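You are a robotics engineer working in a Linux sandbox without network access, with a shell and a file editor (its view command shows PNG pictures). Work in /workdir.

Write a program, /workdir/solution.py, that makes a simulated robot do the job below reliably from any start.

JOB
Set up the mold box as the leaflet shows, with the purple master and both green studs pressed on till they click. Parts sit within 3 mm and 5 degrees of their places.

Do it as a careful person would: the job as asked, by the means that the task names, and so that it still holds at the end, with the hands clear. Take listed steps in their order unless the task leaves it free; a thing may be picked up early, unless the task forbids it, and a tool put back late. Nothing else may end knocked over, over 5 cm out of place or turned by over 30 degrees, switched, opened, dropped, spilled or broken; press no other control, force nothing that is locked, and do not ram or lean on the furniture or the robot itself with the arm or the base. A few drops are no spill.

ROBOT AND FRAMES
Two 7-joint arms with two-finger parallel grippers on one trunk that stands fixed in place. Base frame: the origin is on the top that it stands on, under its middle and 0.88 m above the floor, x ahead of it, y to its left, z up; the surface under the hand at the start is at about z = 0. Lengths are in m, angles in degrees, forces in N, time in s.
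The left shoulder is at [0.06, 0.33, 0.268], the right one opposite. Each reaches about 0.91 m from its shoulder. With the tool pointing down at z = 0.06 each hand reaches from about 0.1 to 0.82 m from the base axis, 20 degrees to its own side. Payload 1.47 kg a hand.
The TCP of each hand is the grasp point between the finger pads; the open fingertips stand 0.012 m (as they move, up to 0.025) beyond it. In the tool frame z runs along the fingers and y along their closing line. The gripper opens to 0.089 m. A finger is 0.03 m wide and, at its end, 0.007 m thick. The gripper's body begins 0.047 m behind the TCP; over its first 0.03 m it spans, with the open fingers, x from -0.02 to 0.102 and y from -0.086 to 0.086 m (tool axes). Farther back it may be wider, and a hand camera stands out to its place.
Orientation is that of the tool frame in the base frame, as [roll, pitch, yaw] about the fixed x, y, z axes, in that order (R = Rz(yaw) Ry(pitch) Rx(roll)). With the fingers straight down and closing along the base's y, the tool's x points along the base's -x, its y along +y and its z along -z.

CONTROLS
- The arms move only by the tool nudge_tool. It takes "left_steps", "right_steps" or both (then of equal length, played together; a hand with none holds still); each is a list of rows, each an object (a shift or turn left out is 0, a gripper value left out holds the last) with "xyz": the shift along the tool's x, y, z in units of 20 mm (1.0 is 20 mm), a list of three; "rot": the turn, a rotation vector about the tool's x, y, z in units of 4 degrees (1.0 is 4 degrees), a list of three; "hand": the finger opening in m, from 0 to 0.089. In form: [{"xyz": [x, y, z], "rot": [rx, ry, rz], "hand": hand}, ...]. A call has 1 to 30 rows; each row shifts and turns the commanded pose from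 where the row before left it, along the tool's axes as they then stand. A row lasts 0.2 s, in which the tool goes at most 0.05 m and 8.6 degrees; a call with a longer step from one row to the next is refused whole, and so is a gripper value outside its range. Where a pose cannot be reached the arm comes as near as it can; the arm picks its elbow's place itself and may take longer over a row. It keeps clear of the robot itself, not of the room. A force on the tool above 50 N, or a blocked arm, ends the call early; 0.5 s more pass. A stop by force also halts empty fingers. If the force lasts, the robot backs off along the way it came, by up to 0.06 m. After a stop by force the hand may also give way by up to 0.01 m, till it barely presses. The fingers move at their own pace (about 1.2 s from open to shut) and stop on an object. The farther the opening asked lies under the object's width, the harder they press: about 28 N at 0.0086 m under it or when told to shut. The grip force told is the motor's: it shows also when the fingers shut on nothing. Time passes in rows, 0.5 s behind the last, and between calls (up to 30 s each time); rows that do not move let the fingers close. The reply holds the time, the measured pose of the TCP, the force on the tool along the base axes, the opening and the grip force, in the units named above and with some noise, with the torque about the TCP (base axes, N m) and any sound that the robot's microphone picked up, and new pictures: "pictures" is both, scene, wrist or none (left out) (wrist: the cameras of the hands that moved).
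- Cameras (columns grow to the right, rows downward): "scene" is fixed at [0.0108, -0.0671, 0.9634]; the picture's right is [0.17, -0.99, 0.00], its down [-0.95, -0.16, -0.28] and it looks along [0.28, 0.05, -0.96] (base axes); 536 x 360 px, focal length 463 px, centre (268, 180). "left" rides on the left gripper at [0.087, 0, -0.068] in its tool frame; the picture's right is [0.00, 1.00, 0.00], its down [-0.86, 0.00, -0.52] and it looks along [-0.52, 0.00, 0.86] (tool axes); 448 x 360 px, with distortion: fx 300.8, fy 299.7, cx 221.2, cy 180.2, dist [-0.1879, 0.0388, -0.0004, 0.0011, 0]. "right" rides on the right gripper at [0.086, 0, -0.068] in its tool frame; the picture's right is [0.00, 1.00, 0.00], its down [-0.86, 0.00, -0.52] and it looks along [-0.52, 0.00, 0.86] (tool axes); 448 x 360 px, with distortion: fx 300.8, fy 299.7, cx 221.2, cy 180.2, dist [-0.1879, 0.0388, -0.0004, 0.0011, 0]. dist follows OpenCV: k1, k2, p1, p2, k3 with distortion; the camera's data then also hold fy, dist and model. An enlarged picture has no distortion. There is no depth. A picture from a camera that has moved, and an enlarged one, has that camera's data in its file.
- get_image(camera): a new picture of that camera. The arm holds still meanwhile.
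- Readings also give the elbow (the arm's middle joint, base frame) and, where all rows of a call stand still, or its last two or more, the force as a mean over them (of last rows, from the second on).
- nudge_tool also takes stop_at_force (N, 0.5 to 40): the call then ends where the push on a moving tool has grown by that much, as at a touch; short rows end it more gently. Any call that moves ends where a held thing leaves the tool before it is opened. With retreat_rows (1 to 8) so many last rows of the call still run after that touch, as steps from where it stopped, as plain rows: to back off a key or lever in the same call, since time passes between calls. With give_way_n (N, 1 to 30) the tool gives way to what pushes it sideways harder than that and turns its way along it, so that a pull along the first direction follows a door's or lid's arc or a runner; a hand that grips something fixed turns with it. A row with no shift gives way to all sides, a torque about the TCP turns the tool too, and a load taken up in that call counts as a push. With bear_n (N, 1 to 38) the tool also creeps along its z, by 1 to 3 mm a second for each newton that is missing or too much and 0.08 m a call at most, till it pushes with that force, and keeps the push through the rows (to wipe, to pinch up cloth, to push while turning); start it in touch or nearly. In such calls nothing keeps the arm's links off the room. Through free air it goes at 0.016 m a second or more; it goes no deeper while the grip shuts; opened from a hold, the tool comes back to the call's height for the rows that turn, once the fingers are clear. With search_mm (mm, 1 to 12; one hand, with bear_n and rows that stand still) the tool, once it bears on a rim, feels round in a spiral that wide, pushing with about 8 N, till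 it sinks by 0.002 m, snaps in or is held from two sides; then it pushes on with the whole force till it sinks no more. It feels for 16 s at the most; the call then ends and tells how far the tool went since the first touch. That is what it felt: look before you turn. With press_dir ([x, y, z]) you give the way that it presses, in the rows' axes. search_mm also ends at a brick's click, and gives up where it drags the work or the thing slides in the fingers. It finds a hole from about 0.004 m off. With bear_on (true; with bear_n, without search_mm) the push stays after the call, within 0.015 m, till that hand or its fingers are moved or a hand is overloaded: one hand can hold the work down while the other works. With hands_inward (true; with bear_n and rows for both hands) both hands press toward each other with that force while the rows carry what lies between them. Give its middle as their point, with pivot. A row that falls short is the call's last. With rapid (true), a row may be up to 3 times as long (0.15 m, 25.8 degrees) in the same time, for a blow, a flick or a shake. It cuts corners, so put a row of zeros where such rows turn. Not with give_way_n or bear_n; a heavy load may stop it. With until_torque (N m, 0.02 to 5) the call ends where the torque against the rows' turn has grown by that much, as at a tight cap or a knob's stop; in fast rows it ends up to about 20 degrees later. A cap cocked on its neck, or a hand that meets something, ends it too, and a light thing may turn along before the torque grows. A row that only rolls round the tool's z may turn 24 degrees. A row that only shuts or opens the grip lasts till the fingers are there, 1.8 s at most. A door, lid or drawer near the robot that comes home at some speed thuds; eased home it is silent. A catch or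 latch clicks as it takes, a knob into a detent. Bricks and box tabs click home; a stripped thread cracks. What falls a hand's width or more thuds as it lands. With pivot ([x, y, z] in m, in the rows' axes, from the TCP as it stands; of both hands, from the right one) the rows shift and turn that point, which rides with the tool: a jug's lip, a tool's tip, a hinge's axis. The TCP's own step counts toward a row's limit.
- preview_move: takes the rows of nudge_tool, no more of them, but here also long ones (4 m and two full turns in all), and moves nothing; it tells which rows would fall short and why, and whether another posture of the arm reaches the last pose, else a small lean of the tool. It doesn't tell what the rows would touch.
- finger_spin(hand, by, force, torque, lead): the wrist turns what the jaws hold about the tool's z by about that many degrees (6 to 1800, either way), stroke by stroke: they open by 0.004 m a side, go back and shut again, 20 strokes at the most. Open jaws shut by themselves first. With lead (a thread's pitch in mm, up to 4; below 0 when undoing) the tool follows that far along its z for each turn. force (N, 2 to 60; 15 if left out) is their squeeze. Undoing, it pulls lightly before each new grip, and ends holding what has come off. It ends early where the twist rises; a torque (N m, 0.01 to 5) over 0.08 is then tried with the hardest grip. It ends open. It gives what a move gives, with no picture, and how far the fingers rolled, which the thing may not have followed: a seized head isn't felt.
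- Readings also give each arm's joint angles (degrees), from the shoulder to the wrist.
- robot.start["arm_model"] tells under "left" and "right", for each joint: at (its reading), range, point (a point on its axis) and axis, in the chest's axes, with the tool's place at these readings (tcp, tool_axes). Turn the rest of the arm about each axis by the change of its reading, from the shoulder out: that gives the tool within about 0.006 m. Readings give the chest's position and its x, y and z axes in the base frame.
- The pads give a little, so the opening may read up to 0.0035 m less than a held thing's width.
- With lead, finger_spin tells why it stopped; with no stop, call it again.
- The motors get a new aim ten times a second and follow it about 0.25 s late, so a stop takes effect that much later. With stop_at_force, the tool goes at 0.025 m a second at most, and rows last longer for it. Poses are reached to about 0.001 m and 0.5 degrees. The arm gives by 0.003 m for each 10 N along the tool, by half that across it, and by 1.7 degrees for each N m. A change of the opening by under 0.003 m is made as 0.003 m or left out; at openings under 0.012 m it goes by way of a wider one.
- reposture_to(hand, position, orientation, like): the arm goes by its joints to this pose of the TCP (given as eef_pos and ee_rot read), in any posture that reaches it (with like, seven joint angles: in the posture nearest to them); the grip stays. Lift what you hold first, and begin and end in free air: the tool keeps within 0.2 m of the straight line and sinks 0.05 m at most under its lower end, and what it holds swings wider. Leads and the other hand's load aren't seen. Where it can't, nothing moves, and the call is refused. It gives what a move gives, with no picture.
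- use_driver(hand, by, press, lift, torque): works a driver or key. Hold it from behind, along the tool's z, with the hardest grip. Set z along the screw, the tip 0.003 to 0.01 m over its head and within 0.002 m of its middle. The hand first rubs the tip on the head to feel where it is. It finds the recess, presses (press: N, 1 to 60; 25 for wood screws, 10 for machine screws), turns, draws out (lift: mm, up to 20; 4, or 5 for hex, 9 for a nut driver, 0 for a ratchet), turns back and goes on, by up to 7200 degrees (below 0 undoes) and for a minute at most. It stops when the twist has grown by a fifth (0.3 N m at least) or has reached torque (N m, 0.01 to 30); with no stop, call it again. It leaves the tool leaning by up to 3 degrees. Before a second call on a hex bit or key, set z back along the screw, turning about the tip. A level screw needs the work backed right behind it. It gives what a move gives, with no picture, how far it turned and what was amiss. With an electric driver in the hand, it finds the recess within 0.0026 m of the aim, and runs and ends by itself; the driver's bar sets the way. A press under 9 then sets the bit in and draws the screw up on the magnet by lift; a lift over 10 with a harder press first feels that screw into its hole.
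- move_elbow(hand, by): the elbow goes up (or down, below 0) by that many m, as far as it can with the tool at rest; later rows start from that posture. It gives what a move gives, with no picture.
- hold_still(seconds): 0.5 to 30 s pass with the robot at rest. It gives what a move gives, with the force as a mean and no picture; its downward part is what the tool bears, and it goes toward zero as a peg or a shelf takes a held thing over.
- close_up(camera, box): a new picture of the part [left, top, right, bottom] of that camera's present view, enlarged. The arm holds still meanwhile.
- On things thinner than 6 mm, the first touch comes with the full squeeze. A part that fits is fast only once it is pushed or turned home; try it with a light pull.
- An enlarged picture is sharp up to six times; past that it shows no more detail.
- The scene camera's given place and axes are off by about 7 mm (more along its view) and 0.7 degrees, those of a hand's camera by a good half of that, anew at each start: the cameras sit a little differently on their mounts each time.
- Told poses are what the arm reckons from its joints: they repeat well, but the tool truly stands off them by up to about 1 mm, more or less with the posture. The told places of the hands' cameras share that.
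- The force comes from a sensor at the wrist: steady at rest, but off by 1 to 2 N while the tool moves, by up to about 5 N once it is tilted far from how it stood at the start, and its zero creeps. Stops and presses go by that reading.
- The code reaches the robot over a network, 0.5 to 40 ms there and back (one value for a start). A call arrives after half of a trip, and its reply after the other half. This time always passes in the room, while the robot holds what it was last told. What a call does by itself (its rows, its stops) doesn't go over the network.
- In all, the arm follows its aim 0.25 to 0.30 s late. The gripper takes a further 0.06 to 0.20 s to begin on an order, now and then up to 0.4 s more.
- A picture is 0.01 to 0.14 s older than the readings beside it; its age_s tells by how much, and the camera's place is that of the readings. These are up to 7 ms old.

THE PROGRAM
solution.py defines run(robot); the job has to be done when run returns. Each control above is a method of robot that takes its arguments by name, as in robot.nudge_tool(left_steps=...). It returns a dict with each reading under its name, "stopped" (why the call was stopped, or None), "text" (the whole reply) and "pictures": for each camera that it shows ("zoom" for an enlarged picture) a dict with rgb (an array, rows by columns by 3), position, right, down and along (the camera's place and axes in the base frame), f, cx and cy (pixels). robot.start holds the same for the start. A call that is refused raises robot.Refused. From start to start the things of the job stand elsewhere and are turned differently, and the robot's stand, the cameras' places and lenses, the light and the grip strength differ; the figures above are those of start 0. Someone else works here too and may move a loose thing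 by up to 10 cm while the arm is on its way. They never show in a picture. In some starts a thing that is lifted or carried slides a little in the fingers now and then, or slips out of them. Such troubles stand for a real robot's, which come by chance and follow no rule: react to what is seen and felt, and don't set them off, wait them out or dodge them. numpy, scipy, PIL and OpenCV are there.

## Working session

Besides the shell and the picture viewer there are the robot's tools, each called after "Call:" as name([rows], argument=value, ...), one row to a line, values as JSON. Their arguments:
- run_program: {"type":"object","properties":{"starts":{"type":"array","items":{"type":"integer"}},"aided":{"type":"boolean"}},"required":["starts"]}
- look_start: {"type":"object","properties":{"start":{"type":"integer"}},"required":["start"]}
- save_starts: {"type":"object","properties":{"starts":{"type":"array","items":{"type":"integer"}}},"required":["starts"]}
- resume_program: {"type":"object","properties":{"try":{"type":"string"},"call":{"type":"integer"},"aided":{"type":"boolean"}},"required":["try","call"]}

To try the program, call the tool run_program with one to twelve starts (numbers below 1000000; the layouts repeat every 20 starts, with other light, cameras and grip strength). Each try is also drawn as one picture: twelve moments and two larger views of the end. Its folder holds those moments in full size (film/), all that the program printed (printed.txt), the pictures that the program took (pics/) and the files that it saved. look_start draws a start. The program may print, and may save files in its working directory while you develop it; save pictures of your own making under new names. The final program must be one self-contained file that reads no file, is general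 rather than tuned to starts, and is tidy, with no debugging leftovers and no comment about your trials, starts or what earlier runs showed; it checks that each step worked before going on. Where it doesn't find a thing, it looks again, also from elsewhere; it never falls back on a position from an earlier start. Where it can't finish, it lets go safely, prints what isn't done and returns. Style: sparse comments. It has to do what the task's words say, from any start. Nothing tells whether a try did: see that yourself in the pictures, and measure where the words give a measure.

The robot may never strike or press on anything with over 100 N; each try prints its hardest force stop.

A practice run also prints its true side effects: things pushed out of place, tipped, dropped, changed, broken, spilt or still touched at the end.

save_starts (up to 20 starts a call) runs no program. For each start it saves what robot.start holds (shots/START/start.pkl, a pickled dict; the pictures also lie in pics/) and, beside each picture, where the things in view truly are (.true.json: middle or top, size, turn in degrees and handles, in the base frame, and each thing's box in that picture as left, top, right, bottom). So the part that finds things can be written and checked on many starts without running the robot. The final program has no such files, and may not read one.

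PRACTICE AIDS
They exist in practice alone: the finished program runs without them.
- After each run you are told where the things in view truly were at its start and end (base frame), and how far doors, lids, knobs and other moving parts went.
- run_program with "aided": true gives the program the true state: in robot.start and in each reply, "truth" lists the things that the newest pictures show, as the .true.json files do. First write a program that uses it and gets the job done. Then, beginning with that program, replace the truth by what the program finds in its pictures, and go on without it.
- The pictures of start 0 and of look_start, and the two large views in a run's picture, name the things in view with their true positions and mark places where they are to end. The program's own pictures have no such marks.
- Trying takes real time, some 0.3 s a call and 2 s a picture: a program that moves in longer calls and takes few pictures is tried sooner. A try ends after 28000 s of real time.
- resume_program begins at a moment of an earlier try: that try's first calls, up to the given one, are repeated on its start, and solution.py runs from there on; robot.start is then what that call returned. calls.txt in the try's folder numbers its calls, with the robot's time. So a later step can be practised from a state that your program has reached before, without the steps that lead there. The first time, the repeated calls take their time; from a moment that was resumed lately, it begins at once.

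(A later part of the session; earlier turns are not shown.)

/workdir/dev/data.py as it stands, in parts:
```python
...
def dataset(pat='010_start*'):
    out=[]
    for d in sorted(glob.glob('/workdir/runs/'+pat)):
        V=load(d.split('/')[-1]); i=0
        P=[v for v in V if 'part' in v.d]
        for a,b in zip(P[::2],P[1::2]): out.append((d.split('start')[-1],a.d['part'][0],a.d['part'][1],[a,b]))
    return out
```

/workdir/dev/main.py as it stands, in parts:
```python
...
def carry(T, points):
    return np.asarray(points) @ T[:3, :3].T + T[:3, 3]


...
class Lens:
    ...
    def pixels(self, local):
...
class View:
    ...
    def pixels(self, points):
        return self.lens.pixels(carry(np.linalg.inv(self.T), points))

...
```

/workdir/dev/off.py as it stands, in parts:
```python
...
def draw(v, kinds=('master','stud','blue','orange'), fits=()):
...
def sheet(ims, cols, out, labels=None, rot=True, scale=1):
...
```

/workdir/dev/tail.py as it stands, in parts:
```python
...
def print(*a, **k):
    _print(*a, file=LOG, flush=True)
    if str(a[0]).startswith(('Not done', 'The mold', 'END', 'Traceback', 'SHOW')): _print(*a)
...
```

```bash
cd /workdir/dev && cat src/4_bench.py
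```

```text
class Bench:
    """What is known of the work place, and the moves that look at it."""

    def __init__(self, robot):
        self.link = Link(robot)
        self.arms = left, right = Arm(self.link, 'left'), Arm(self.link, 'right')
        left.other, right.other = right, left
        self.arm = right
        self.board, self.base = None, None
        self.parts, self.cleats = [], []

    def loose(self, kind):
        return [part for part in self.parts if part.kind == kind and part.seat is None and part is not self.arm.held]

    def room(self):
        return STAND + ([] if self.board is None else room_solids(self.board))

    def airspace(self):
        return self.room() + [block(pose(), (-2, 2), (-2, 2), (-1, CLUTTER_TOP))]

    def things(self, without=None):
        solids = [part.solid() for part in self.parts if part is not without and part is not self.arm.held]
        solids += self.cleats
        if self.base is not None:
            solids.append(block(self.base, (-BASE_HALF, BASE_HALF), (-BASE_HALF, BASE_HALF), (-BASE_HEIGHT, 0)))
            solids += [solid(self.base @ pose((x, y, 0)), (0.004, 0.004, PIN_HEIGHT), 0.004) for x, y in ((0, 0), *STUD_PINS)]
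        return solids

    def obstacles(self, without=None):
        board = [] if self.board is None else [solid(self.board, (*BOARD_HALF, BOARD_TOP))]
        return self.room() + self.things(without) + board + [block(pose(), (-2, 2), (-2, 2), (-1, 0))]

    def lift(self, arm):
        """Raises a hand, with what it holds, above everything on the board."""
        spheres = arm.tool_spheres()
        lowest = np.min(carry(arm.aim, spheres[:, :3])[:, 2] - spheres[:, 3])
        if lowest < CLUTTER_TOP + 0.004:
            arm.rise(arm.aim[2, 3] + CLUTTER_TOP + 0.012 - lowest, 0.012)

    def park(self, arm):
        if np.abs(arm.joints - arm.REST).max() > 0.3:
            self.lift(arm)
            arm.travel(arm.REST, self.airspace())

    def reach(self, options, arms=None):
        """Takes the fittest arm to the start of the best of some (path, bonus) and tells which that is."""
        paths, bonus = [path for path, _ in options], np.array([extra for _, extra in options])
        choices = []
        for arm in (arms or self.arms) if options else ():
            postures, merit = arm.postures(paths, self.obstacles(), arm.REST)
            own_side = np.clip(paths[0][0][1, 3] / 0.1, -1, 1) * (1 if arm.side == 'left' else -1)
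            merit = merit + bonus + 0.15 * own_side + 0.1 * (arm is self.arm)
            choices += [(merit[i], i, arm, postures[i]) for i in np.flatnonzero(np.isfinite(merit))]
        problem = Unreachable('out of reach')
        for _, i, arm, q in sorted(choices, key=lambda choice: -choice[0])[:3]:
            if self.board is not None:
                self.park(arm.other)
            self.lift(arm)
            self.arm = arm
            try:
                arm.travel(q, self.airspace(), paths[i][0])
                return i
            except Unreachable as error:
                problem = error
        raise problem

    def overview(self, x, y, height=0.36, arms=None):
        self.reach([([tool_at((x, y, height), heading, tilt, CAMERA)], 0.4 * (heading % 180 == 0) + tilt / 60)
                    for heading in (0, 180, 90, -90) for tilt in (12, 25)], arms)
        return self.arm.look()

    def in_front(self, point):
        x, y = point[:2] - self.board[:2, 3]
        return x < 0.125 and -0.44 < y < 0.5

    def note_parts(self, view):
        """Adds the loose parts that a wide picture shows and forgets those that are gone from their places."""
        for kind, half in HALF.items():
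            found = []
            for place, area, outline in view.blobs(kind, BOARD_TOP + half[2]):
                if not self.in_front(place):
                    continue
                if kind not in WALLS:
                    if 0.3 < area / (4 * half[0] * half[2]) < 3:
                        found.append(pose(place))
                elif area > 4e-4:
                    T, misfit = fit_wall(kind, view, outline, place)
                    if misfit < 1.2:
                        found.append(T)
            for part in [part for part in self.parts if part.kind == kind]:
                gaps = [np.linalg.norm(T[:2, 3] - part.p[:2]) for T in found]
                if gaps and min(gaps) < 0.02:
                    found.pop(int(np.argmin(gaps)))
                elif part in self.loose(kind) and view.shows(part.p, self.things(part)) and not view.tinted(part.p, kind):
                    self.parts.remove(part)
            self.parts += [Part(kind, T) for T in found]

    def note_base(self, view, near=None):
        """Updates the base from a picture and gives the dots found, if any."""
        prior = self.base if near is None else near
        z = BOARD_TOP + BASE_HEIGHT if prior is None else prior[2, 3]
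        windows = [(np.r_[view.eye[:2], z], 0.28)]
        if prior is not None:
            windows.insert(0, (prior[:3, 3], 0.085))
        for centre, half in windows:
            dots = [dot for dot in find_dots(view, centre, half) if dot[1][0] < self.board[0, 3] + 0.135]
            guess, matched = match_dots(dots, prior)
            if matched:
                self.place_base(fit_base([(view, matched)], guess)[0])
                return matched
        return None

    def place_base(self, T):
        for part in self.parts:
            if part.seat is not None:
                part.T = T @ part.seat
        self.base = T

    def scan(self, x, y, arms=None):
        view = self.overview(*carry(self.board, (x, y, 0))[:2], arms=arms)
        self.note_parts(view)
        if self.base is None:
            self.note_base(view)
        return view

    def search(self, found, near=None):
        """Looks over the table, place by place, until `found` holds."""
        spots = [(0, 0), (0, 0.22), (0, -0.22), (-0.08, 0.11), (-0.08, -0.11), (0.04, 0.11), (0.04, -0.11),
                 (-0.05, 0.32), (-0.05, -0.34), (0.03, 0.29), (0.03, -0.3)]
        if near is not None:
            spots.sort(key=lambda spot: np.linalg.norm(carry(self.board, (*spot, 0))[:2] - near[:2]))
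        for spot in spots:
            if found():
                break
            try:
                self.scan(*spot)
            except Unreachable:
                continue
        return bool(found())

    def survey(self):
        left, right = self.arms
        views = []
        for x, y in ((0.25, -0.06), (0.2, -0.15), (0.3, -0.12)):
            views.append(self.overview(x, y, 0.46, [right]))
            self.board = fit_board(views)
            if self.board is not None:
                break
        else:
            raise GiveUp('the board was not found')
        self.note_base(views[-1])
        views += [self.scan(0, -0.22), self.scan(0, 0.22)]
        better = fit_board(views)
        self.board = self.board if better is None else better
        self.cleats = [solid(at_height(part.T, 0.01), (0.031, 0.0095, 0.01)) for part in self.parts if part.kind in WALLS]

    def need_base(self, near=None):
        if not self.search(lambda: self.base is not None, near):
            raise GiveUp('the base was not found')

    def measure_base(self):
        view = self.arm.look()
        if not self.note_base(view):
            raise Setback('the base is not where it was')
        return view

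    def calibrate(self, arm):
        """Finds how the camera truly sits on the hand, from the base's dots seen from all sides."""
        sightings = []
        for k, z in enumerate((0.125, 0.125, 0.125, 0.125, 0.23, 0.23)):
            before = self.base
            side = (180, 90, 0, -90, 0, 180)[k]
            try:
                self.reach([([tool_at((*before[:2, 3], z), side + d)], -abs(d) / 60) for d in (0, -20, 20, -40, 40)], [arm])
            except Unreachable:
                continue
            view = arm.look()
            matched = self.note_base(view)
            if not matched or (sightings and np.abs(self.base - before).max() > 0.05):
                raise Setback('the base is not where it was')
            sightings.append((view, matched))
        if len(sightings) < 4:
            raise Setback('too few views of the base')
        base, mount, misfit = fit_base(sightings, at_height(self.base, BOARD_TOP + BASE_HEIGHT), arm.mount)
        if misfit > 0.001:
            raise Setback('the base moved while it was measured')
        arm.mount, arm.calibrated = mount, True
        self.place_base(base)

    def outline(self, part, radius=None):
        """Tangent planes of a part from where the hand stands."""
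        view = self.arm.look(part.p, radius or 0.018 + max(HALF[part.kind]))
        blobs = [blob for blob in view.blobs(part.kind, part.p[2]) if blob[1] > HALF[part.kind][1] * HALF[part.kind][2]]
        place, _, outline = min(blobs, key=lambda blob: np.linalg.norm(blob[0] - part.p), default=(None, None, None))
        if place is not None and np.linalg.norm(place - part.p) < 0.018:
            planes = view.tangents(outline, place, self.things(part))
            if len(planes) > 14:
                return planes, place
        self.parts.remove(part)
        self.note_parts(self.arm.look())
        raise Setback(f'the {NAMES[part.kind]} is not where it was')

    def inspect(self, part):
        """Measures the full pose of the master or a stud from two sides."""
        planes, used, arms = [], [], None
        radius = HALF[part.kind][0]
        rim = part.p + np.array([(radius * math.cos(a), radius * math.sin(a), 0) for a in np.arange(0, 6, 0.78)])
        for _ in range(2):
            headings = [h for h in range(0, 360, 15) if all(abs(wrap(h - u)) >= 75 for u in used)]
            hovers = [tool_at((*part.p[:2], max(0.125, part.p[2] + 0.085)), h) for h in headings]
            shown = [np.mean(sight_gap(carry(T, CAMERA), rim, self.things(part)) > 0.002) for T in hovers]
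            used.append(headings[self.reach([([T], 2 * share) for T, share in zip(hovers, shown)], arms)])
            arms = [self.arm]
            seen, place = self.outline(part)
            part.T = pose(place, part.T[:3, :3])
            planes.append(seen)
        starts = [np.eye(3), turn('x', 180)] + [turn('yz', (90, a)) for a in range(0, 360, 45)]
        part.T, misfit = fit_round(part.kind, np.vstack(planes), part.p, starts)[0]
        if misfit > 1.5:
            self.parts.remove(part)
            raise Setback(f'that was no {NAMES[part.kind]}')
        part.T = settled(part, self.base)
```

```bash
cd /workdir/dev && cat src/5_job.py; cat tail.py
```

```text
class Job(Bench):
    """Handles the parts."""

    def pick(self, part, ways):
        """Takes a part from above. A way is (heading, where along the tool's x the part is to sit, bonus)."""
        tip = part.bottom + TIP_HEIGHT[part.kind]
        near = [s for s in self.obstacles(part) if distance([s], np.array([[*part.p[:2], 1.0]]))[0] < 1.2]
        near = [s for s in near if s[0][2, 3] + np.abs(s[0][2, :3]) @ s[1] > tip - 0.001]
        grasps = []
        for heading, offset, bonus in ways:
            width = np.ptp(carry(part.T, OUTLINES[part.kind]) @ turn('z', heading)[:, 1])
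            T = tool_at((*part.p[:2], tip + tip_reach(width)), heading, 0, (offset, 0, 0))
            for spare in (0.018, 0.011, 0.006):
                spheres = np.vstack([BODY_SPHERES, finger_spheres(width + spare)])
                gap = np.min(distance(near, carry(T, spheres[:, :3])) - spheres[:, 3])
                if gap > 0.003 or (spare < 0.01 and gap > 0.0005):
                    grasps.append((bonus + min(gap, 0.008) / 0.02 + 20 * spare, T, width, width + spare))
                    break
        grasps = sorted(grasps, key=lambda grasp: -grasp[0])[:24]
        hover = max(0.125, grasps[0][1][2, 3] + (0.09 if part.kind in WALLS else 0.035)) if grasps else 0
        _, T, width, opening = grasps[self.reach([([at_height(T, hover), T], bonus) for bonus, T, _, _ in grasps])]
        arm = self.arm
        arm.grip(max(opening, 0.014))
        before = part.T
        self.refine(part)
        T = part.T @ np.linalg.inv(before) @ T
        arm.go(at_height(T, hover - 0.01))
        arm.go(T, 0.005, stop=5)
        arm.grip(0)
        if abs(arm.opening - width) > 0.0035:
            arm.grip(opening)
            raise Setback(f'the fingers missed the {NAMES[part.kind]}')
        arm.held, arm.in_hand = part, between_pads(part.kind, np.linalg.inv(arm.pose) @ part.T)
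        return opening

    def refine(self, part):
        """A last look at a part that rests as it did, from where the hand stands."""
        planes, _ = self.outline(part)
        start = part.T
        turning = 5 if tilt_of(start) > 45 or part.kind in WALLS else 1e-3
        T, misfit = fit_outline(part.kind, planes, lambda x: pose(start[:3, 3] + (x[0], x[1], 0), turn('z', x[2]) @ start[:3, :3]),
                                (0.01, 0.01, turning))
        part.T = T
        if misfit > 1.5 or np.linalg.norm(T[:3, 3] - start[:3, 3]) > 0.012:
            raise Setback(f'the {NAMES[part.kind]} does not lie as it did')

    def tool_for(self, T):
        return T @ np.linalg.inv(self.arm.in_hand)

    def let_go(self, spare=0.012):
        arm = self.arm
        part, opening = arm.held, arm.opening
        part.T = arm.pose @ arm.in_hand
        arm.held = None
        arm.grip(min(0.089, opening + spare))

    def set_down(self, places, tilts, force=2.5):
        """Puts the held part down at the best of some (point, heading, bonus), with the tool tilted."""
        arm, options = self.arm, []
        part, spheres = arm.held, arm.tool_spheres(arm.opening + 0.016)
        for (point, heading, bonus), (tilt, extra) in itertools.product(places, tilts):
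            T = tool_at(point, heading, tilt, arm.in_hand[:3, 3])
            T = moved(T, (0, 0, point[2] - carry(T @ arm.in_hand, OUTLINES[part.kind])[:, 2].min()))
            lowest = np.min(carry(T, spheres[:, :3])[:, 2] - spheres[:, 3])
            options.append(([moved(T, (0, 0, max(0.02, CLUTTER_TOP + 0.012 - lowest))), T], bonus + extra))
        T = options[self.reach(options, [arm])][0][1]
        arm.go(moved(T, (0, 0, 0.007)), 0.005, stop=6)
        if not arm.slide(moved(T, (0, 0, -0.012)), 0.001, stop=force):
            raise Setback(f'nothing bore the {NAMES[part.kind]}')
        self.let_go(0.016)
        self.lift(arm)

    def free_spots(self, part, count=4):
        """The clearest places on the board."""
        grid = np.array([(x, y, BOARD_TOP) for x in np.arange(-0.06, 0.041, 0.02) for y in np.arange(-0.16, 0.161, 0.02)])
        spots = carry(self.board, grid)
        gap = distance(self.things(part) + self.room(), spots + (0, 0, 0.01))
        gap = np.minimum(gap, 0.1 - np.abs(grid[:, 0]))
        merit = np.minimum(gap, 0.055) / 0.02 - 2 * np.linalg.norm(spots - part.p, axis=1)
        return [(spots[i], merit[i]) for i in np.argsort(-merit)[:count]]

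    def turn_up(self, part):
        """One move that brings the master or a stud nearer to upright, or to where that can be done."""
        tilt, toward = tilt_of(part.T), azimuth(part.T[:3, 2])
        stand = [other for other in self.parts if other.kind == 'master' and other.seat is not None]
        try:
            if part.kind == 'stud' and abs(tilt - 90) < 20:
                self.pick(part, [(toward, -0.005, 0)])
                self.lift(self.arm)
                top = stand[0].p + (0, 0, HALF['master'][2])
                self.set_down([(top + turn('z', h) @ (0.003, 0, 0), h, 0) for h in range(0, 360, 20)], [(75, 0), (68, -0.5)])
                part.T = pose(top + (0, 0, HALF['stud'][2]))
                return
            if tilt > 45:
                self.pick(part, [(toward, -0.004, 0)])
                self.lift(self.arm)
                self.set_down([(spot, h, merit) for spot, merit in self.free_spots(part) for h in range(0, 360, 45)],
                              [(65, 0), (56, -0.3)])
                return
        except Unreachable:
            if self.arm.held:
                raise
        self.shift(part)

    def shift(self, part):
        """Carries the master or a stud to a clear place, with its top toward the robot."""
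        toward = azimuth(part.T[:3, 2])
        turns = (0, 180, 90, -90) if part.kind == 'stud' and tilt_of(part.T) > 45 else range(0, 360, 15)
        self.pick(part, [(toward + d, offset, 0.5 * abs(math.cos(math.radians(d))) - 40 * abs(offset))
                         for d in turns for offset in (0, -0.005, 0.005, -0.009, 0.009)])
        self.lift(self.arm)
        axis = self.arm.in_hand[:3, 2]
        heading = 180 + math.degrees(math.atan2(axis[1], axis[0]))
        self.set_down([(spot, heading + d, merit - abs(d) / 200) for spot, merit in self.free_spots(part)
                       for d in (0, -45, 45, -90, 90)], [(0, 0)])

    def centre_base(self):
        """Draws an overhanging base onto the board, so that it cannot tip under a push."""
        local = carry(np.linalg.inv(self.board), self.base[:3, 3])[:2]
        need = np.clip(local, 0.05 - BOARD_HALF, BOARD_HALF - 0.05) - local
        if np.linalg.norm(need) < 0.006:
            return
        need *= min(1, 0.042 / np.linalg.norm(need))
        shift = self.board[:3, :2] @ need
        crowned = any(part.seat is not None for part in self.parts)
        width, tip = (0.038, 0.014) if crowned else (0.008, 0.002)

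        def grasp(heading):
            return tool_at(self.base[:3, 3] + (0, 0, tip + tip_reach(width)), heading)

        headings = [azimuth(shift) + d for d in (90, -90, 60, -60, 120, -120)]
        heading = headings[self.reach([([at_height(grasp(h), 0.125), grasp(h), moved(grasp(h), shift)], 0.3 * (i < 2))
                                       for i, h in enumerate(headings)])]
        arm = self.arm
        arm.grip(width + 0.014)
        self.confirm_base()
        arm.go(at_height(grasp(heading), 0.11))
        arm.go(grasp(heading), 0.005, stop=5)
        arm.grip(0)
        if abs(arm.opening - width) < 0.003:
            arm.slide(moved(arm.aim, shift), 0.003, stop=15)
            self.place_base(moved(self.base, arm.pose[:3, 3] - grasp(heading)[:3, 3]))
        arm.grip(width + 0.014)
        arm.rise(0.125)
        self.measure_base()

    def confirm_base(self):
        before = self.base
        view = self.measure_base()
        if np.linalg.norm(self.base[:3, 3] - before[:3, 3]) > 0.012 or np.abs(self.base - before).max() > 0.15:
            raise Setback('the base has moved')
        return view

    def lower_into(self, T, free_height, steps, force):
        """Lowers the held part toward the tool pose T, feeling sideways by `steps` where it sticks."""
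        arm = self.arm
        arm.go(moved(T, (0, 0, free_height + 0.004)), 0.005, stop=5)
        for step in steps:
            goal = T @ pose((*step, 0))
            arm.slide(at_height(goal, arm.aim[2, 3]))
            arm.slide(moved(goal, (0, 0, -0.006)), 0.0015, stop=force)
            if arm.pose[2, 3] < T[2, 3] + 0.0035:
                return True
            arm.rise(arm.pose[2, 3] + 0.003)
        return False

    def put_on_pin(self, part, seat):
        """Carries the upright master or stud onto its pin."""
        if part.kind == 'master':
            self.pick(part, [(h, 0, 0) for h in range(0, 360, 15)])
            headings = range(0, 360, 30)
        else:
            outward = azimuth(self.base[:3, :3] @ seat[:3, 3])
            if part.bottom > 0.045:
                self.pick(part, [(outward, -0.004, 0.1), (outward + 180, 0.004, 0)])
            else:
                self.pick(part, [(h, offset, 0) for h in range(0, 360, 15) for offset in (-0.004, 0.004)])
            headings = [outward + (0 if self.arm.in_hand[0, 3] < 0 else 180)]
        arm = self.arm

        def target(heading):
            return tool_at((self.base @ seat)[:3, 3], heading, 0, arm.in_hand[:3, 3])

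        hover = CLUTTER_TOP + 0.016 + arm.in_hand[2, 3] + HALF[part.kind][2]
        self.lift(arm)
        heading = headings[self.reach([([at_height(target(h), hover), target(h)], 0) for h in headings], [arm])]
        self.confirm_base()
        arm.go(at_height(target(heading), hover - 0.004))
        if not self.lower_into(target(heading), PIN_HEIGHT, RINGS, 6):
            raise Setback(f'the {NAMES[part.kind]} did not go onto its pin')
        self.let_go(0.009)
        return heading, arm.in_hand[0, 3]

    def press_home(self, part, seat, heading, offset):
        """Presses on a part's top with shut fingers until it clicks."""
        arm, clicks = self.arm, self.link.clicks
        top = (self.base @ seat)[:3, 3] + (0, 0, HALF[part.kind][2])
        T = tool_at(top, heading, 0, (offset, 0, tip_reach(0)))
        arm.go(moved(T, (0, 0, 0.014)), 0.01)
        arm.grip(0)
        if not arm.slide(moved(T, (0, 0, -0.004)), 0.002, stop=4):
            raise Setback(f'the {NAMES[part.kind]} is not on its pin')
        for preload in (0, 0.005, 0.008):
            if preload:
                arm.slide(moved(arm.aim, (0, 0, -preload)), 0.002)
            arm.slide(moved(arm.aim, (0, 0, -0.03)), 0.001, stop=34)
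            if self.link.clicks > clicks:
                break
        height = arm.pose[2, 3] - T[2, 3]
        self.lift(arm)
        if self.link.clicks == clicks or height > 0.003:
            raise Setback(f'the {NAMES[part.kind]} did not click')
        part.T, part.seat = self.base @ seat, seat

    def nearest_loose(self, kind):
        if not self.search(lambda: self.loose(kind), self.arm.pose[:3, 3]):
            raise GiveUp(f'no loose {NAMES[kind]} was found')
        return min(self.loose(kind), key=lambda part: np.linalg.norm(part.p - self.base[:3, 3]))

    def fit_on_pin(self, kind, spot):
        seat = pose((*spot, HALF[kind][2]))
        self.centre_base()
        for _ in range(6):
            part = self.nearest_loose(kind)
            self.inspect(part)
            if tilt_of(part.T) < 8:
                return self.press_home(part, seat, *self.put_on_pin(part, seat))
            self.turn_up(part)
        raise Setback(f'the {NAMES[kind]} could not be stood up')

    def fit_wall(self, kind, groove):
        seat = level(groove[0], groove[1], HALF[kind][2] - GROOVE_DEPTH, groove[2])
        self.centre_base()
        part = self.nearest_loose(kind)
        along = azimuth(part.T[:3, 0])
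        self.pick(part, [(along, 0, 0), (along + 180, 0, 0)])
        arm = self.arm
        self.lift(arm)

        def target(flip):
            return self.tool_for(self.base @ seat @ level(0, 0, 0, flip))

        hover = arm.aim[2, 3]
        flip = 180 * self.reach([([at_height(target(flip), hover), target(flip)], 0) for flip in (0, 180)], [arm])
        self.confirm_base()
        arm.go(at_height(target(flip), hover - 0.002))
        free = GROOVE_DEPTH if kind == 'blue' else 2 * HALF[kind][2]
        if not self.lower_into(target(flip), free, RINGS, 7):
            raise Setback(f'the {NAMES[kind]} did not go into its groove')
        self.let_go(0.01)
        part.T, part.seat = self.base @ seat, seat
        arm.rise(0.16, 0.012)

    def recover(self):
        arm = self.arm
        if arm.held and arm.opening < 0.003:
            self.parts.remove(arm.held)
            arm.held = None
        self.lift(arm)
        if arm.held:
            raise GiveUp('holding')

    def attempt(self, step, *arguments):
        for _ in range(6):
            try:
                return step(*arguments)
            except Setback as setback:
                print('Trying again:', setback)
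                self.recover()
        raise GiveUp('too many setbacks')

    def prepare(self, arm):
        self.need_base()
        self.calibrate(arm)

    def work(self):
        self.attempt(self.survey)
        for arm in self.arms:
            self.attempt(self.prepare, arm)
        self.attempt(self.fit_on_pin, 'master', (0, 0))
        for spot in STUD_PINS:
            self.attempt(self.fit_on_pin, 'stud', spot)
        for kind in WALLS:
            for groove in GROOVES[kind]:
                self.attempt(self.fit_wall, kind, groove)


def run(robot):
    job = Job(robot)
    try:
        job.work()
        print('The mold box is set up.')
    except GiveUp as reason:
        print('Not done:', reason)


# ======== development tail ========
import pickle, time, traceback, sys
_print = print
LOG, MOVES = open('log.txt', 'w'), open('moves.txt', 'w')
def print(*a, **k):
    _print(*a, file=LOG, flush=True)
    if str(a[0]).startswith(('Not done', 'The mold', 'END', 'Traceback', 'SHOW')): _print(*a)
np.set_printoptions(precision=4, suppress=True, linewidth=200)
DEV = dict(views=[], truth={}, calls=0, t0=time.process_time(), job=None, tag='')
TN = {'master': 'paperweight master', 'stud': 'locating stud', 'blue': 'blue wall', 'orange': 'orange wall', 'base': 'grooved base'}
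def _near(kind, p):
    c = [t for t in DEV['truth'].get('now', []) if t['name'] == TN[kind]]
    if not c: return 'no truth'
    t = min(c, key=lambda t: np.linalg.norm(np.array(t['centre'])[:2] - p[:2]))
    e = (p - t['centre']) * 1000
    if kind == 'base': e[2] -= 4
    return 'err %s true %s yaw %d tilt %d' % (e.round(1), t['centre'], t['yaw'], t['tilt'])
_call = Link.call
def call(self, name, **kw):
    DEV['calls'] += 1
    try:
        r = _call(self, name, **kw)
    except Setback as e:
        h = kw.get('hand', 'right')
        print('      #%d REFUSED' % DEV['calls'], str(e)[:200], {k: np.round(v, 3).tolist() if isinstance(v, list) and k != h + '_steps' and 'steps' not in k else v for k, v in kw.items() if 'steps' not in k}, 'from', self.readings[h + '_joint angles'], self.readings[h + '_eef_pos'])
        raise
    if 'truth' in r and r.get('pictures'): DEV['truth']['now'] = r['truth']
    ex = [l[:170] for l in r['text'].split('\n') if l and not l.startswith(('left', 'right', 'chest', 'clock', 'truth', 'picture', 'scene', 'zoom', 'head pan', 'stops so far'))]
    if ex and name not in ('get_image', 'close_up'): print('      #%d' % DEV['calls'], name, ex)
    h = kw.get('hand') or ('left' if 'left_steps' in kw else 'right')
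    if 'left_eef_pos' in r: _print(DEV['calls'], name, h, r[h + '_eef_pos'], r[h + '_ee_rot'], r[h + '_joint angles'], r[h + '_force'], r[h + '_grip_width'], np.round(kw['like']).tolist() if 'like' in kw else (len(kw.get(h + '_steps', [])), kw.get('stop_at_force')), r['stopped'] and r['stopped'][:60], file=MOVES, flush=True)
    if r.get('pictures'): DEV['pic'] = list(r['pictures'].values())[0]
    return r
Link.call = call
_vinit = View.__init__
def vinit(self, picture, arm):
    _vinit(self, picture, arm)
    p = dict(picture); p['png'] = cv2.imencode('.png', p.pop('rgb'))[1].tobytes()
    j = DEV['job']
    DEV['views'].append(dict(pic=p, call=DEV['calls'], side=arm.side, tool=arm.pose, opening=arm.opening, mount=arm.mount, gains=arm.gains, truth=DEV['truth'].get('now'),
        held=arm.held.kind if arm.held else None, in_hand=arm.in_hand, tag=[f.name for f in traceback.extract_stack()[-7:-2]], base=j.base, board=j.board, parts=[(q.kind, q.T, q.seat) for q in j.parts]))
View.__init__ = vinit
def _wrap(cls, name, after=None, before=None):
    f = getattr(cls, name)
    def g(self, *a, **k):
        if before: before(self, *a, **k)
        r = f(self, *a, **k)
        if after: after(self, r, *a, **k)
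        return r
    g.__name__ = name
    setattr(cls, name, g)
def _pp(part): return '%s %s tilt %.0f az %.0f | %s' % (part.kind, part.p, tilt_of(part.T), azimuth(part.T[:3, 0 if part.kind in WALLS else 2]), _near(part.kind, part.p))
_fo = fit_outline
def fit_outline(*a):
    r = _fo(*a); DEV['misfit'] = r[1]; DEV['n'] = len(a[1]); return r
_fr = fit_round
def fit_round(*a):
    r = _fr(*a); print('    fits', [(round(m, 2), int(tilt_of(T)), int(azimuth(T[:3, 2]))) for T, m in r[:10]][::2], 'n', len(a[1]), 'z', r[0][0][2, 3].round(4)); return r
_fb = fit_base
def fit_base(*a):
    r = _fb(*a); DEV['bfit'] = (r[2], [len(m) for _, m in a[0]]); return r
_wrap(Bench, 'survey', lambda s, r: print('survey board', s.board[:2, 3], round(azimuth(s.board[:3, 0]), 1), 'base', None if s.base is None else s.base[:3, 3], [(p.kind, p.p.round(3).tolist()) for p in s.parts]))
_wrap(Bench, 'calibrate', lambda s, r, arm: print('calibrated', arm.side, (arm.mount[:3, 3] * 1000).round(1), Rotation.from_matrix(arm.mount[:3, :3]).as_rotvec(degrees=True).round(2), DEV['bfit'], _near('base', s.base[:3, 3])))
_wrap(Bench, 'measure_base', lambda s, r: print('  base', s.base[:3, 3], round(azimuth(s.base[:3, 0]), 1), '%.2f' % (DEV['bfit'][0] * 1000), DEV['bfit'][1], _near('base', s.base[:3, 3])))
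_wrap(Bench, 'inspect', lambda s, r, p: print('  inspect', s.arm.side, _pp(p)))
_wrap(Job, 'refine', lambda s, r, p: print('  refine %.2f n%d' % (DEV['misfit'], DEV['n']), _pp(p)))
_wrap(Job, 'pick', lambda s, r, p, *a, **k: print('  picked #%d' % DEV['calls'], s.arm.side, 'head %.0f' % azimuth(s.arm.pose[:3, 0]), 'w', s.arm.opening, 'in_hand', s.arm.in_hand[:3, 3], 'q', np.degrees(s.arm.joints).round()))
_wrap(Job, 'let_go', None, lambda s, *a, **k: print('  let go #%d' % DEV['calls'], s.arm.pose[:3, 3], 'part', (s.arm.pose @ s.arm.in_hand)[:3, 3], 'head %.0f' % azimuth(s.arm.pose[:3, 0]), 'q', np.degrees(s.arm.joints).round()))
_wrap(Job, 'attempt', None, lambda s, step, *a: print('STEP #%d' % DEV['calls'], step.__name__, [x for x in a if not isinstance(x, Arm)], 't=%.0f cpu=%.0f' % (s.link.readings['clock'], time.process_time() - DEV['t0'])))
def _sl(s, r, T, step=0.03, stop=None):
    if r: print('      touch', stop, 'at', ((s.pose[:3, 3] - T[:3, 3]) * 1000).round(1))
_wrap(Arm, 'slide', _sl)
_jinit = Bench.__init__
def jinit(self, robot):
    DEV['job'] = self; _jinit(self, robot)
Bench.__init__ = jinit
_run = run
def run(robot):
    try:
        _run(robot)
    except Exception:
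        print(traceback.format_exc()[-900:].join(['Traceback ', '']))
    print('END calls', DEV['calls'], 'views', len(DEV['views']), 'cpu %.0f' % (time.process_time() - DEV['t0']))
    pickle.dump(DEV['views'], open('views.pkl', 'wb'))
```

```bash
cd /workdir/dev && cat off.py data.py truth.py mont.py; cat collect.py; ls /workdir /workdir/runs
```

```text
import sys, pickle, types, glob
sys.path.insert(0,'/workdir/dev')
from main import *
np.set_printoptions(precision=4, suppress=True, linewidth=200)
def load(run):
    out=[]
    f=(glob.glob(f'/workdir/runs/{run}/views.pkl') or glob.glob(f'/workdir/runs/{run}*/views.pkl'))[0]
    for d in pickle.load(open(f,'rb')):
        p=dict(d['pic']); p['rgb']=cv2.imdecode(np.frombuffer(p['png'],np.uint8),1)
        arm=types.SimpleNamespace(pose=d['tool'],opening=d['opening'],mount=d['mount'],gains=d['gains'],side=d['side'])
        v=View(p,arm); v.d=d; v.raw=p['rgb']; out.append(v)
    return out
def draw(v, kinds=('master','stud','blue','orange'), fits=()):
    im=np.clip(v.rgb,0,255).astype(np.uint8).copy()
    im[~v.free]//=2
    for k in kinds:
        cs=cv2.findContours(colour_mask(v.rgb,k).astype(np.uint8),cv2.RETR_EXTERNAL,cv2.CHAIN_APPROX_NONE)[0]
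        cv2.drawContours(im,cs,-1,(255,255,0),1)
    for k,T in fits:
        h=cv2.convexHull((v.pixels(carry(T,OUTLINES[k]))*16).astype(np.int32)); cv2.polylines(im,[h],True,(255,0,0),1,cv2.LINE_AA,4)
    return im
def sheet(ims, cols, out, labels=None, rot=True, scale=1):
    ims=[np.ascontiguousarray(i[::-1,::-1] if rot else i) for i in ims]
    H=max(i.shape[0] for i in ims); W=max(i.shape[1] for i in ims)
    S=np.zeros((H*((len(ims)+cols-1)//cols),W*cols,3),np.uint8)
    for n,i in enumerate(ims):
        if labels: cv2.putText(i,str(labels[n]),(3,14),cv2.FONT_HERSHEY_SIMPLEX,0.5,(0,255,255),1)
        S[n//cols*H:n//cols*H+i.shape[0],n%cols*W:n%cols*W+i.shape[1]]=i
    if scale!=1: S=cv2.resize(S,None,fx=scale,fy=scale,interpolation=cv2.INTER_AREA)
    cv2.imwrite(out,S[...,::-1])
from off import *
def dataset(pat='010_start*'):
    out=[]
    for d in sorted(glob.glob('/workdir/runs/'+pat)):
        V=load(d.split('/')[-1]); i=0
        P=[v for v in V if 'part' in v.d]
        for a,b in zip(P[::2],P[1::2]): out.append((d.split('start')[-1],a.d['part'][0],a.d['part'][1],[a,b]))
    return out
import json,glob,numpy as np
def things(n):
    th={}
    for m in (n%20,n%20+20):
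        for f in glob.glob(f'/workdir/shots/{m}/pics/*.true.json'):
            for t in json.load(open(f))['things']:
                th[(t['name'],tuple(np.round(t['centre'],2)))]=t
    return list(th.values())
def board(n):
    th=things(n)
    b=np.mean([t['centre'][:2] for t in th if t['name']=='blue wall'],0); o=np.mean([t['centre'][:2] for t in th if t['name']=='orange wall'],0)
    d=b-o; yaw=np.arctan2(d[1],d[0])-np.arctan2(0.45,-0.034)
    c=(b+o)/2+0.003*np.array([np.cos(yaw),np.sin(yaw)])
    return c,np.degrees(yaw)
import sys, cv2, numpy as np
# mont.py out cols scale rot files...
out, cols, sc, rot = sys.argv[1], int(sys.argv[2]), float(sys.argv[3]), int(sys.argv[4])
ims=[]
for f in sys.argv[5:]:
    im=cv2.imread(f)
    if rot: im=im[::-1,::-1].copy()
    im=cv2.resize(im,None,fx=sc,fy=sc,interpolation=cv2.INTER_CUBIC if sc>1 else cv2.INTER_AREA)
    cv2.putText(im,f.split('/')[-1][:-4],(4,14),0,0.45,(0,255,255),1)
    ims.append(im)
H=max(i.shape[0] for i in ims); W=max(i.shape[1] for i in ims)
rows=-(-len(ims)//cols)
M=np.zeros((rows*H,cols*W,3),np.uint8)
for k,i in enumerate(ims):
    M[k//cols*H:k//cols*H+i.shape[0],k%cols*W:k%cols*W+i.shape[1]]=i
cv2.imwrite(out,M)
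TAB = {0: [('blue', [0.261, 0.284, 0.036], -2.0), ('orange', [0.281, -0.166, 0.036], -2.0), ('blue', [0.259, 0.224, 0.036], -2.0), ('orange', [0.279, -0.226, 0.036], -2.0), ('master', [0.179, -0.002, 0.023], -149.0), ('stud', [0.21, 0.152, 0.016], 177.0), ('stud', [0.341, -0.079, 0.016], -3.0)], 1: [('blue', [0.247, 0.369, 0.036], -2.0), ('orange', [0.268, -0.082, 0.036], -2.0), ('blue', [0.246, 0.309, 0.036], -2.0), ('orange', [0.267, -0.142, 0.036], -2.0), ('master', [0.192, -0.036, 0.023], -143.0), ('stud', [0.176, 0.275, 0.016], 134.0), ('stud', [0.244, -0.014, 0.016], 36.0)], 2: [('blue', [0.265, 0.248, 0.036], 0.0), ('orange', [0.299, -0.202, 0.036], 0.0), ('blue', [0.265, 0.188, 0.036], 0.0), ('orange', [0.299, -0.262, 0.036], 0.0), ('master', [0.209, 0.135, 0.023], 123.0), ('stud', [0.214, 0.051, 0.016], 64.0), ('stud', [0.304, -0.134, 0.016], 66.0)], 3: [('blue', [0.228, 0.3, 0.036], 2.0), ('orange', [0.277, -0.149, 0.036], 2.0), ('blue', [0.23, 0.24, 0.036], 2.0), ('orange', [0.279, -0.209, 0.036], 2.0), ('master', [0.308, 0.195, 0.023], -66.0), ('stud', [0.257, 0.333, 0.016], 88.0), ('stud', [0.227, 0.324, 0.016], -91.0)], 4: [('blue', [0.215, 0.245, 0.036], 0.0), ('orange', [0.249, -0.205, 0.036], 0.0), ('blue', [0.215, 0.185, 0.036], 0.0), ('orange', [0.249, -0.265, 0.036], 0.0), ('master', [0.126, 0.047, 0.02], 34.0), ('stud', [0.26, -0.173, 0.016], 124.0), ('stud', [0.329, -0.148, 0.016], 125.0)], 5: [('blue', [0.255, 0.366, 0.036], 0.0), ('orange', [0.291, -0.084, 0.036], 0.0), ('blue', [0.255, 0.306, 0.036], 0.0), ('orange', [0.291, -0.144, 0.036], 0.0), ('master', [0.217, -0.022, 0.023], 140.0), ('stud', [0.334, -0.047, 0.016], 105.0), ('stud', [0.268, 0.276, 0.016], -41.0)], 6: [('blue', [0.253, 0.257, 0.036], -1.0), ('orange', [0.283, -0.193, 0.036],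 -1.0), ('blue', [0.253, 0.197, 0.036], -1.0), ('orange', [0.282, -0.253, 0.036], -1.0), ('master', [0.323, -0.118, 0.023], 147.0), ('stud', [0.358, 0.178, 0.016], 147.0), ('stud', [0.291, 0.17, 0.016], -81.0)], 7: [('blue', [0.265, 0.245, 0.036], 0.0), ('orange', [0.299, -0.205, 0.036], 0.0), ('blue', [0.265, 0.185, 0.036], 0.0), ('orange', [0.299, -0.265, 0.036], 0.0), ('master', [0.224, -0.155, 0.023], -79.0), ('stud', [0.163, 0.195, 0.007], -111.0), ('stud', [0.334, -0.103, 0.016], -49.0)], 8: [('blue', [0.26, 0.296, 0.036], 0.0), ('orange', [0.297, -0.154, 0.036], 0.0), ('blue', [0.26, 0.236, 0.036], 0.0), ('orange', [0.297, -0.214, 0.036], 0.0), ('master', [0.172, 0.171, 0.02], 29.0), ('stud', [0.154, 0.099, 0.007], -122.0), ('stud', [0.352, -0.06, 0.016], -61.0)], 9: [('blue', [0.255, 0.266, 0.036], -1.0), ('orange', [0.285, -0.185, 0.036], -1.0), ('blue', [0.255, 0.206, 0.036], -1.0), ('orange', [0.284, -0.245, 0.036], -1.0), ('master', [0.178, -0.225, 0.023], -106.0), ('stud', [0.176, 0.235, 0.016], -52.0), ('stud', [0.331, 0.03, 0.016], 110.0)], 10: [('blue', [0.263, 0.267, 0.036], -2.0), ('orange', [0.281, -0.184, 0.036], -2.0), ('blue', [0.261, 0.207, 0.036], -2.0), ('orange', [0.279, -0.244, 0.036], -2.0), ('master', [0.282, -0.309, 0.014], -1.0), ('stud', [0.137, 0.149, 0.007], -114.0), ('stud', [0.298, -0.151, 0.016], 93.0)], 11: [('blue', [0.26, 0.351, 0.036], -2.0), ('orange', [0.276, -0.1, 0.036], -2.0), ('blue', [0.258, 0.291, 0.036], -2.0), ('orange', [0.274, -0.16, 0.036], -2.0), ('master', [0.191, -0.01, 0.023], 98.0), ('stud', [0.344, 0.182, 0.016], 112.0), ('stud', [0.181, 0.074, 0.016], 75.0)], 12: [('blue', [0.213, 0.208, 0.036], 5.0), ('orange', [0.284, -0.238, 0.036], 5.0), ('blue', [0.218, 0.148, 0.036], 5.0), ('orange', [0.289, -0.297, 0.036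], 5.0), ('master', [0.182, -0.241, 0.023], 43.0), ('stud', [0.276, 0.079, 0.016], 78.0), ('stud', [0.281, -0.268, 0.016], -19.0)], 13: [('blue', [0.232, 0.32, 0.036], 3.0), ('orange', [0.287, -0.128, 0.036], 3.0), ('blue', [0.234, 0.26, 0.036], 3.0), ('orange', [0.29, -0.188, 0.036], 3.0), ('master', [0.199, 0.006, 0.023], -37.0), ('stud', [0.305, 0.172, 0.016], -117.0), ('stud', [0.176, -0.135, 0.016], 108.0)], 14: [('blue', [0.262, 0.355, 0.036], -1.0), ('orange', [0.292, -0.095, 0.036], -1.0), ('blue', [0.262, 0.295, 0.036], -1.0), ('orange', [0.291, -0.155, 0.036], -1.0), ('master', [0.171, 0.026, 0.021], 74.0), ('stud', [0.331, 0.192, 0.016], 12.0), ('stud', [0.254, 0.324, 0.016], 32.0)], 15: [('blue', [0.26, 0.305, 0.036], -1.0), ('orange', [0.285, -0.146, 0.036], -1.0), ('blue', [0.259, 0.245, 0.036], -1.0), ('orange', [0.284, -0.206, 0.036], -1.0), ('master', [0.179, 0.075, 0.023], -129.0), ('stud', [0.356, -0.071, 0.016], 30.0), ('stud', [0.328, 0.2, 0.016], -4.0)], 16: [('blue', [0.215, 0.345, 0.036], 0.0), ('orange', [0.249, -0.105, 0.036], 0.0), ('blue', [0.215, 0.285, 0.036], 0.0), ('orange', [0.249, -0.165, 0.036], 0.0), ('master', [0.257, -0.03, 0.023], 97.0), ('stud', [0.269, 0.23, 0.016], -63.0), ('stud', [0.229, 0.39, 0.007], 168.0)], 17: [('blue', [0.248, 0.368, 0.036], -2.0), ('orange', [0.266, -0.083, 0.036], -2.0), ('blue', [0.246, 0.308, 0.036], -2.0), ('orange', [0.264, -0.143, 0.036], -2.0), ('master', [0.314, -0.045, 0.023], 6.0), ('stud', [0.209, 0.215, 0.016], 75.0), ('stud', [0.292, 0.001, 0.016], -25.0)], 18: [('blue', [0.265, 0.245, 0.036], 0.0), ('orange', [0.299, -0.205, 0.036], 0.0), ('blue', [0.265, 0.185, 0.036], 0.0), ('orange', [0.299, -0.265, 0.036], 0.0), ('master', [0.188, -0.2, 0.023], -56.0), ('stud', [0.165, 0.243, 0.009], -173.0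), ('stud', [0.232, -0.148, 0.016], 65.0)], 19: [('blue', [0.215, 0.295, 0.036], 0.0), ('orange', [0.249, -0.155, 0.036], 0.0), ('blue', [0.215, 0.235, 0.036], 0.0), ('orange', [0.249, -0.215, 0.036], 0.0), ('master', [0.191, -0.104, 0.023], 111.0), ('stud', [0.203, 0.212, 0.016], -104.0), ('stud', [0.343, -0.113, 0.007], 25.0)]}

def work(self):
    self.survey()
    key = min(TAB, key=lambda n: sum(min(np.linalg.norm(p.p[:2] - c[:2]) for k, c, y in TAB[n] if k == p.kind) for p in self.parts))
    print('layout', key)
    self.parts = [Part(k, level(*c, y if k in WALLS else 0)) for k, c, y in TAB[key]]
    self.cleats = [solid(at_height(part.T, 0.01), (0.031, 0.0095, 0.01)) for part in self.parts if part.kind in WALLS]
    for arm in self.arms:
        self.attempt(self.prepare, arm)
    for part in sorted(self.parts, key=lambda p: p.p[1]):
        try:
            if part.kind in WALLS:
                a = azimuth(part.T[:3, 0])
                self.reach([([tool_at((*part.p[:2], 0.16), a + d)], 0) for d in (0, 180)]); self.arm.grip(0.024)
                self.arm.look(part.p, 0.078)
                self.reach([([tool_at((*part.p[:2], 0.16), a + d)], 0) for d in (90, -90)], [self.arm])
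                self.arm.look(part.p, 0.078)
            else:
                used, arms = [], None
                radius = HALF[part.kind][0]
                rim = part.p + np.array([(radius * math.cos(a), radius * math.sin(a), 0) for a in np.arange(0, 6, 0.78)])
                for _ in range(2):
                    headings = [h for h in range(0, 360, 15) if all(abs(wrap(h - u)) >= 75 for u in used)]
                    hovers = [tool_at((*part.p[:2], max(0.125, part.p[2] + 0.085)), h) for h in headings]
                    shown = [np.mean(sight_gap(carry(T, CAMERA), rim, self.things(part)) > 0.002) for T in hovers]
                    used.append(headings[self.reach([([T], 2 * share) for T, share in zip(hovers, shown)], arms)])
                    arms = [self.arm]
                    self.arm.look(part.p, 0.018 + max(HALF[part.kind]))
            DEV['views'][-1]['part'] = DEV['views'][-2]['part'] = (part.kind, part.T)
        except Setback as e:
            print('setback', part.kind, part.p, e)
    for arm in self.arms: self.park(arm)
Job.work = work
/workdir:
dev
pics
runs
shots
solution.py
start0
v

/workdir/runs:
002_start14
003_start0
004_start0
005_start0
006_start0
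007_start0
009_start0
010_start1
010_start10
010_start12
010_start14
010_start18
010_start19
010_start2
010_start3
010_start4
010_start8
011_start3
```

View /workdir/start0/pics/000_scene.png

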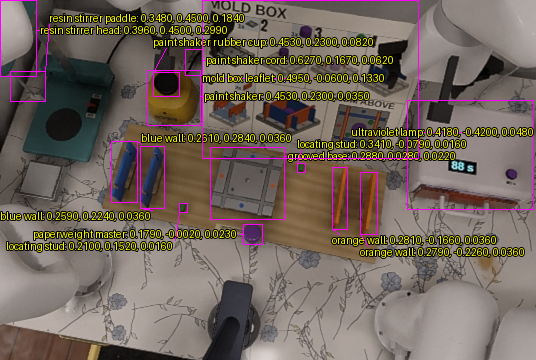

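```bash
cd /workdir/dev && cat > t4.py <<'EOF'
from data import *
D=dataset()
W=[(s,k,T,vs) for s,k,T,vs in D if k in WALLS]
print(len(W), len(D))
ims=[];lab=[]
for s,k,T,vs in W[::3][:12]:
    for v in vs:
        ims.append(draw(v,(k,),[(k,T)])); lab.append(s+k)
sheet(ims,6,'/workdir/v/walls.png',lab,scale=0.7)
EOF
python3 t4.py
```

```text
33 58
```

View /workdir/v/walls.png

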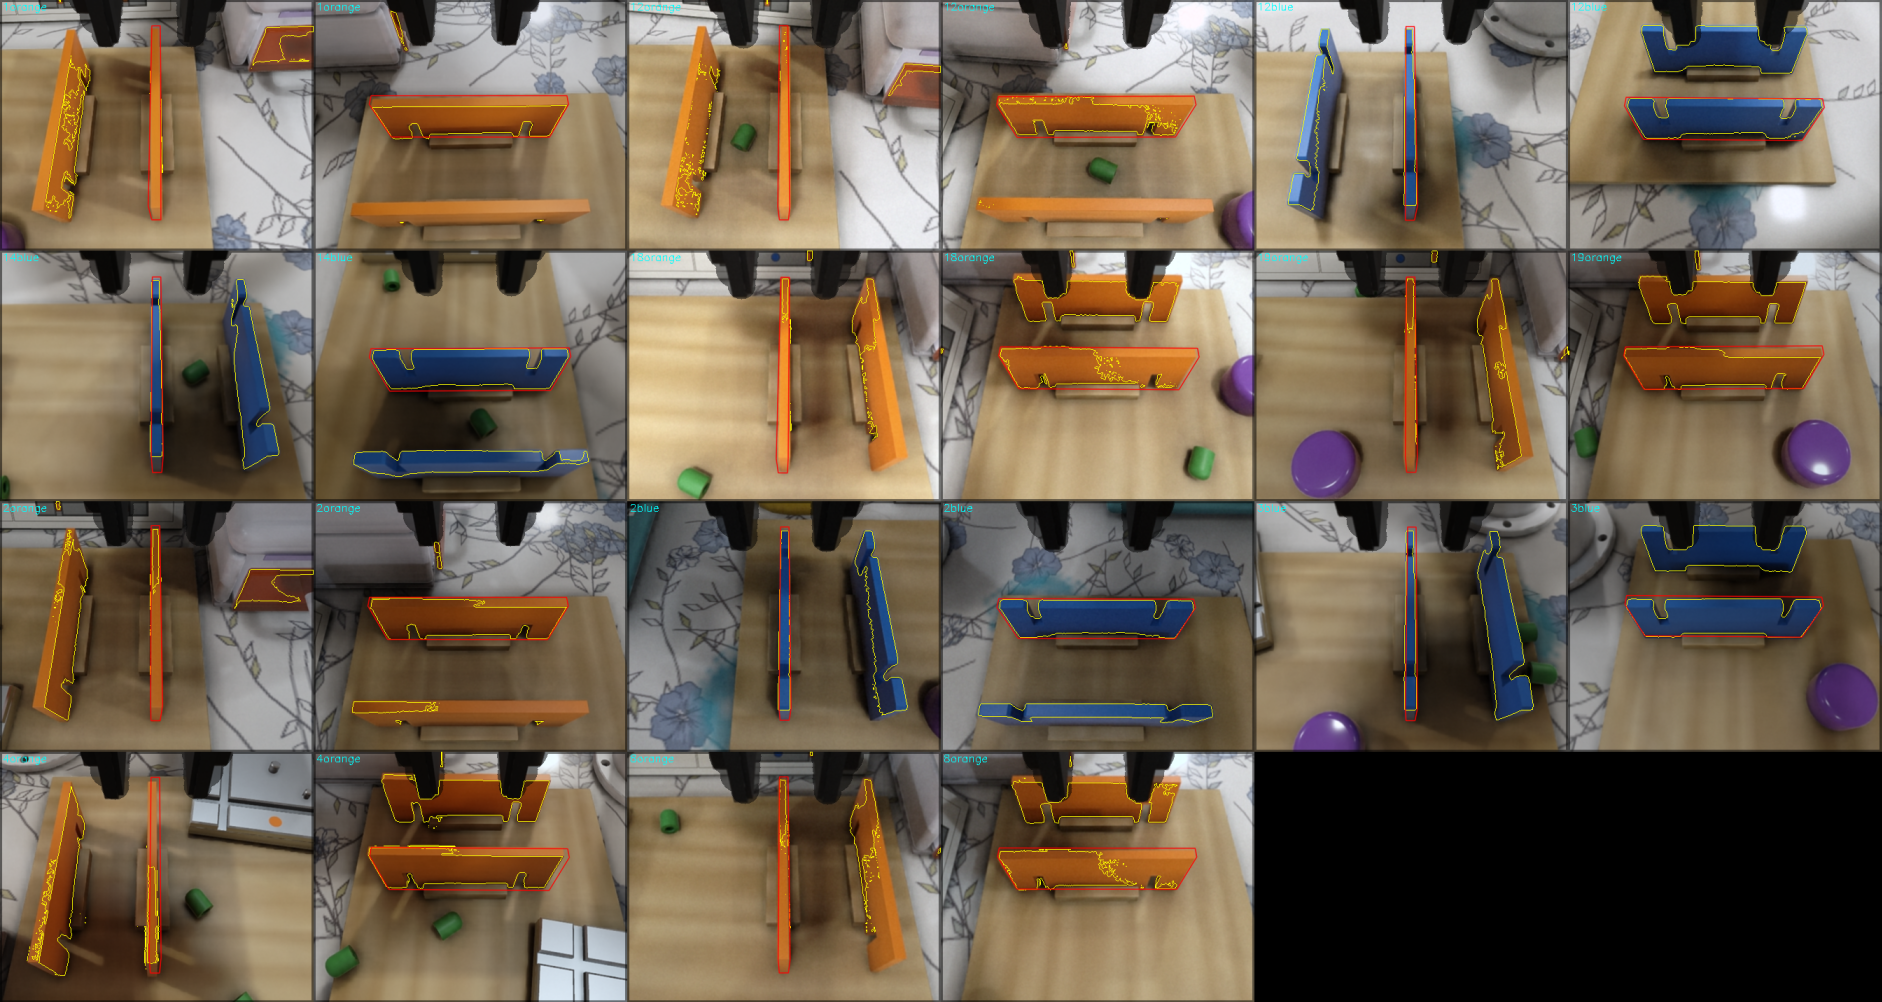

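```bash
cd /workdir/dev && python3 -c "import matplotlib; print(matplotlib.__version__)"; cat > t5.py <<'EOF'
from data import *
D=dataset()
rng=np.random.default_rng(0)
def feat(rgb):
    L=np.log(rgb+4)
    return np.stack([L[...,0]-L[...,1], L[...,2]-L[...,1]],-1)
S={k:[] for k in list(HALF)+['bg']}
for s,k,T,vs in D:
    for v in vs:
        m=np.zeros(v.rgb.shape[:2],np.uint8)
        pts=OUTLINES[k] if k!='stud' else OUTLINES[k]*0.7
        if k in WALLS: pts=np.array(list(itertools.product((-0.033,0.033),(-0.003,0.003),(-0.012,0.027))))
        cv2.fillConvexPoly(m,cv2.convexHull(v.pixels(carry(T,pts)).astype(np.int32)),1)
        m=cv2.erode(m,np.ones((7,7) if k in WALLS else (15,15),np.uint8))>0
        f=np.c_[feat(v.rgb[m&v.free]),v.rgb[m&v.free].max(-1)]
        if len(f): S[k].append(f[rng.integers(len(f),size=600)])
        allm=np.zeros_like(m,np.uint8)
        for kk,TT,_ in v.d['parts']:
            px=v.pixels(carry(TT,OUTLINES[kk]*1.25))
            if np.abs(px).max()<1500: cv2.fillConvexPoly(allm,cv2.convexHull(px.astype(np.int32)),1)
        allm=cv2.dilate(allm,np.ones((9,9),np.uint8))
        sel=(allm==0)&v.free&(v.rgb.max(-1)>25)
        f=np.c_[feat(v.rgb[sel]),v.rgb[sel].max(-1)]
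        if len(f): S['bg'].append(f[rng.integers(len(f),size=1500)])
im=np.full((900,900,3),255,np.uint8)
col={'bg':(90,90,90),'master':(160,0,200),'stud':(0,170,0),'blue':(0,80,255),'orange':(255,120,0)}
def px(f): return np.c_[450+f[:,0]*250,450-f[:,1]*250].astype(int).clip(0,899)
for g in np.arange(-1.5,1.6,0.5):
    cv2.line(im,(int(450+g*250),0),(int(450+g*250),899),(220,220,220)); cv2.line(im,(0,int(450+g*250)),(899,int(450+g*250)),(220,220,220))
for k in ['orange','blue','master','stud','bg']:
    f=np.vstack(S[k]); p=px(f); im[p[:,1],p[:,0]]=col[k]
cv2.imwrite('/workdir/v/chroma.png',im[...,::-1])
EOF
python3 t5.py
```

```text
Traceback (most recent call last):
  File "<string>", line 1, in <module>
    import matplotlib; print(matplotlib.__version__)
    ^^^^^^^^^^^^^^^^^
ModuleNotFoundError: No module named 'matplotlib'
```

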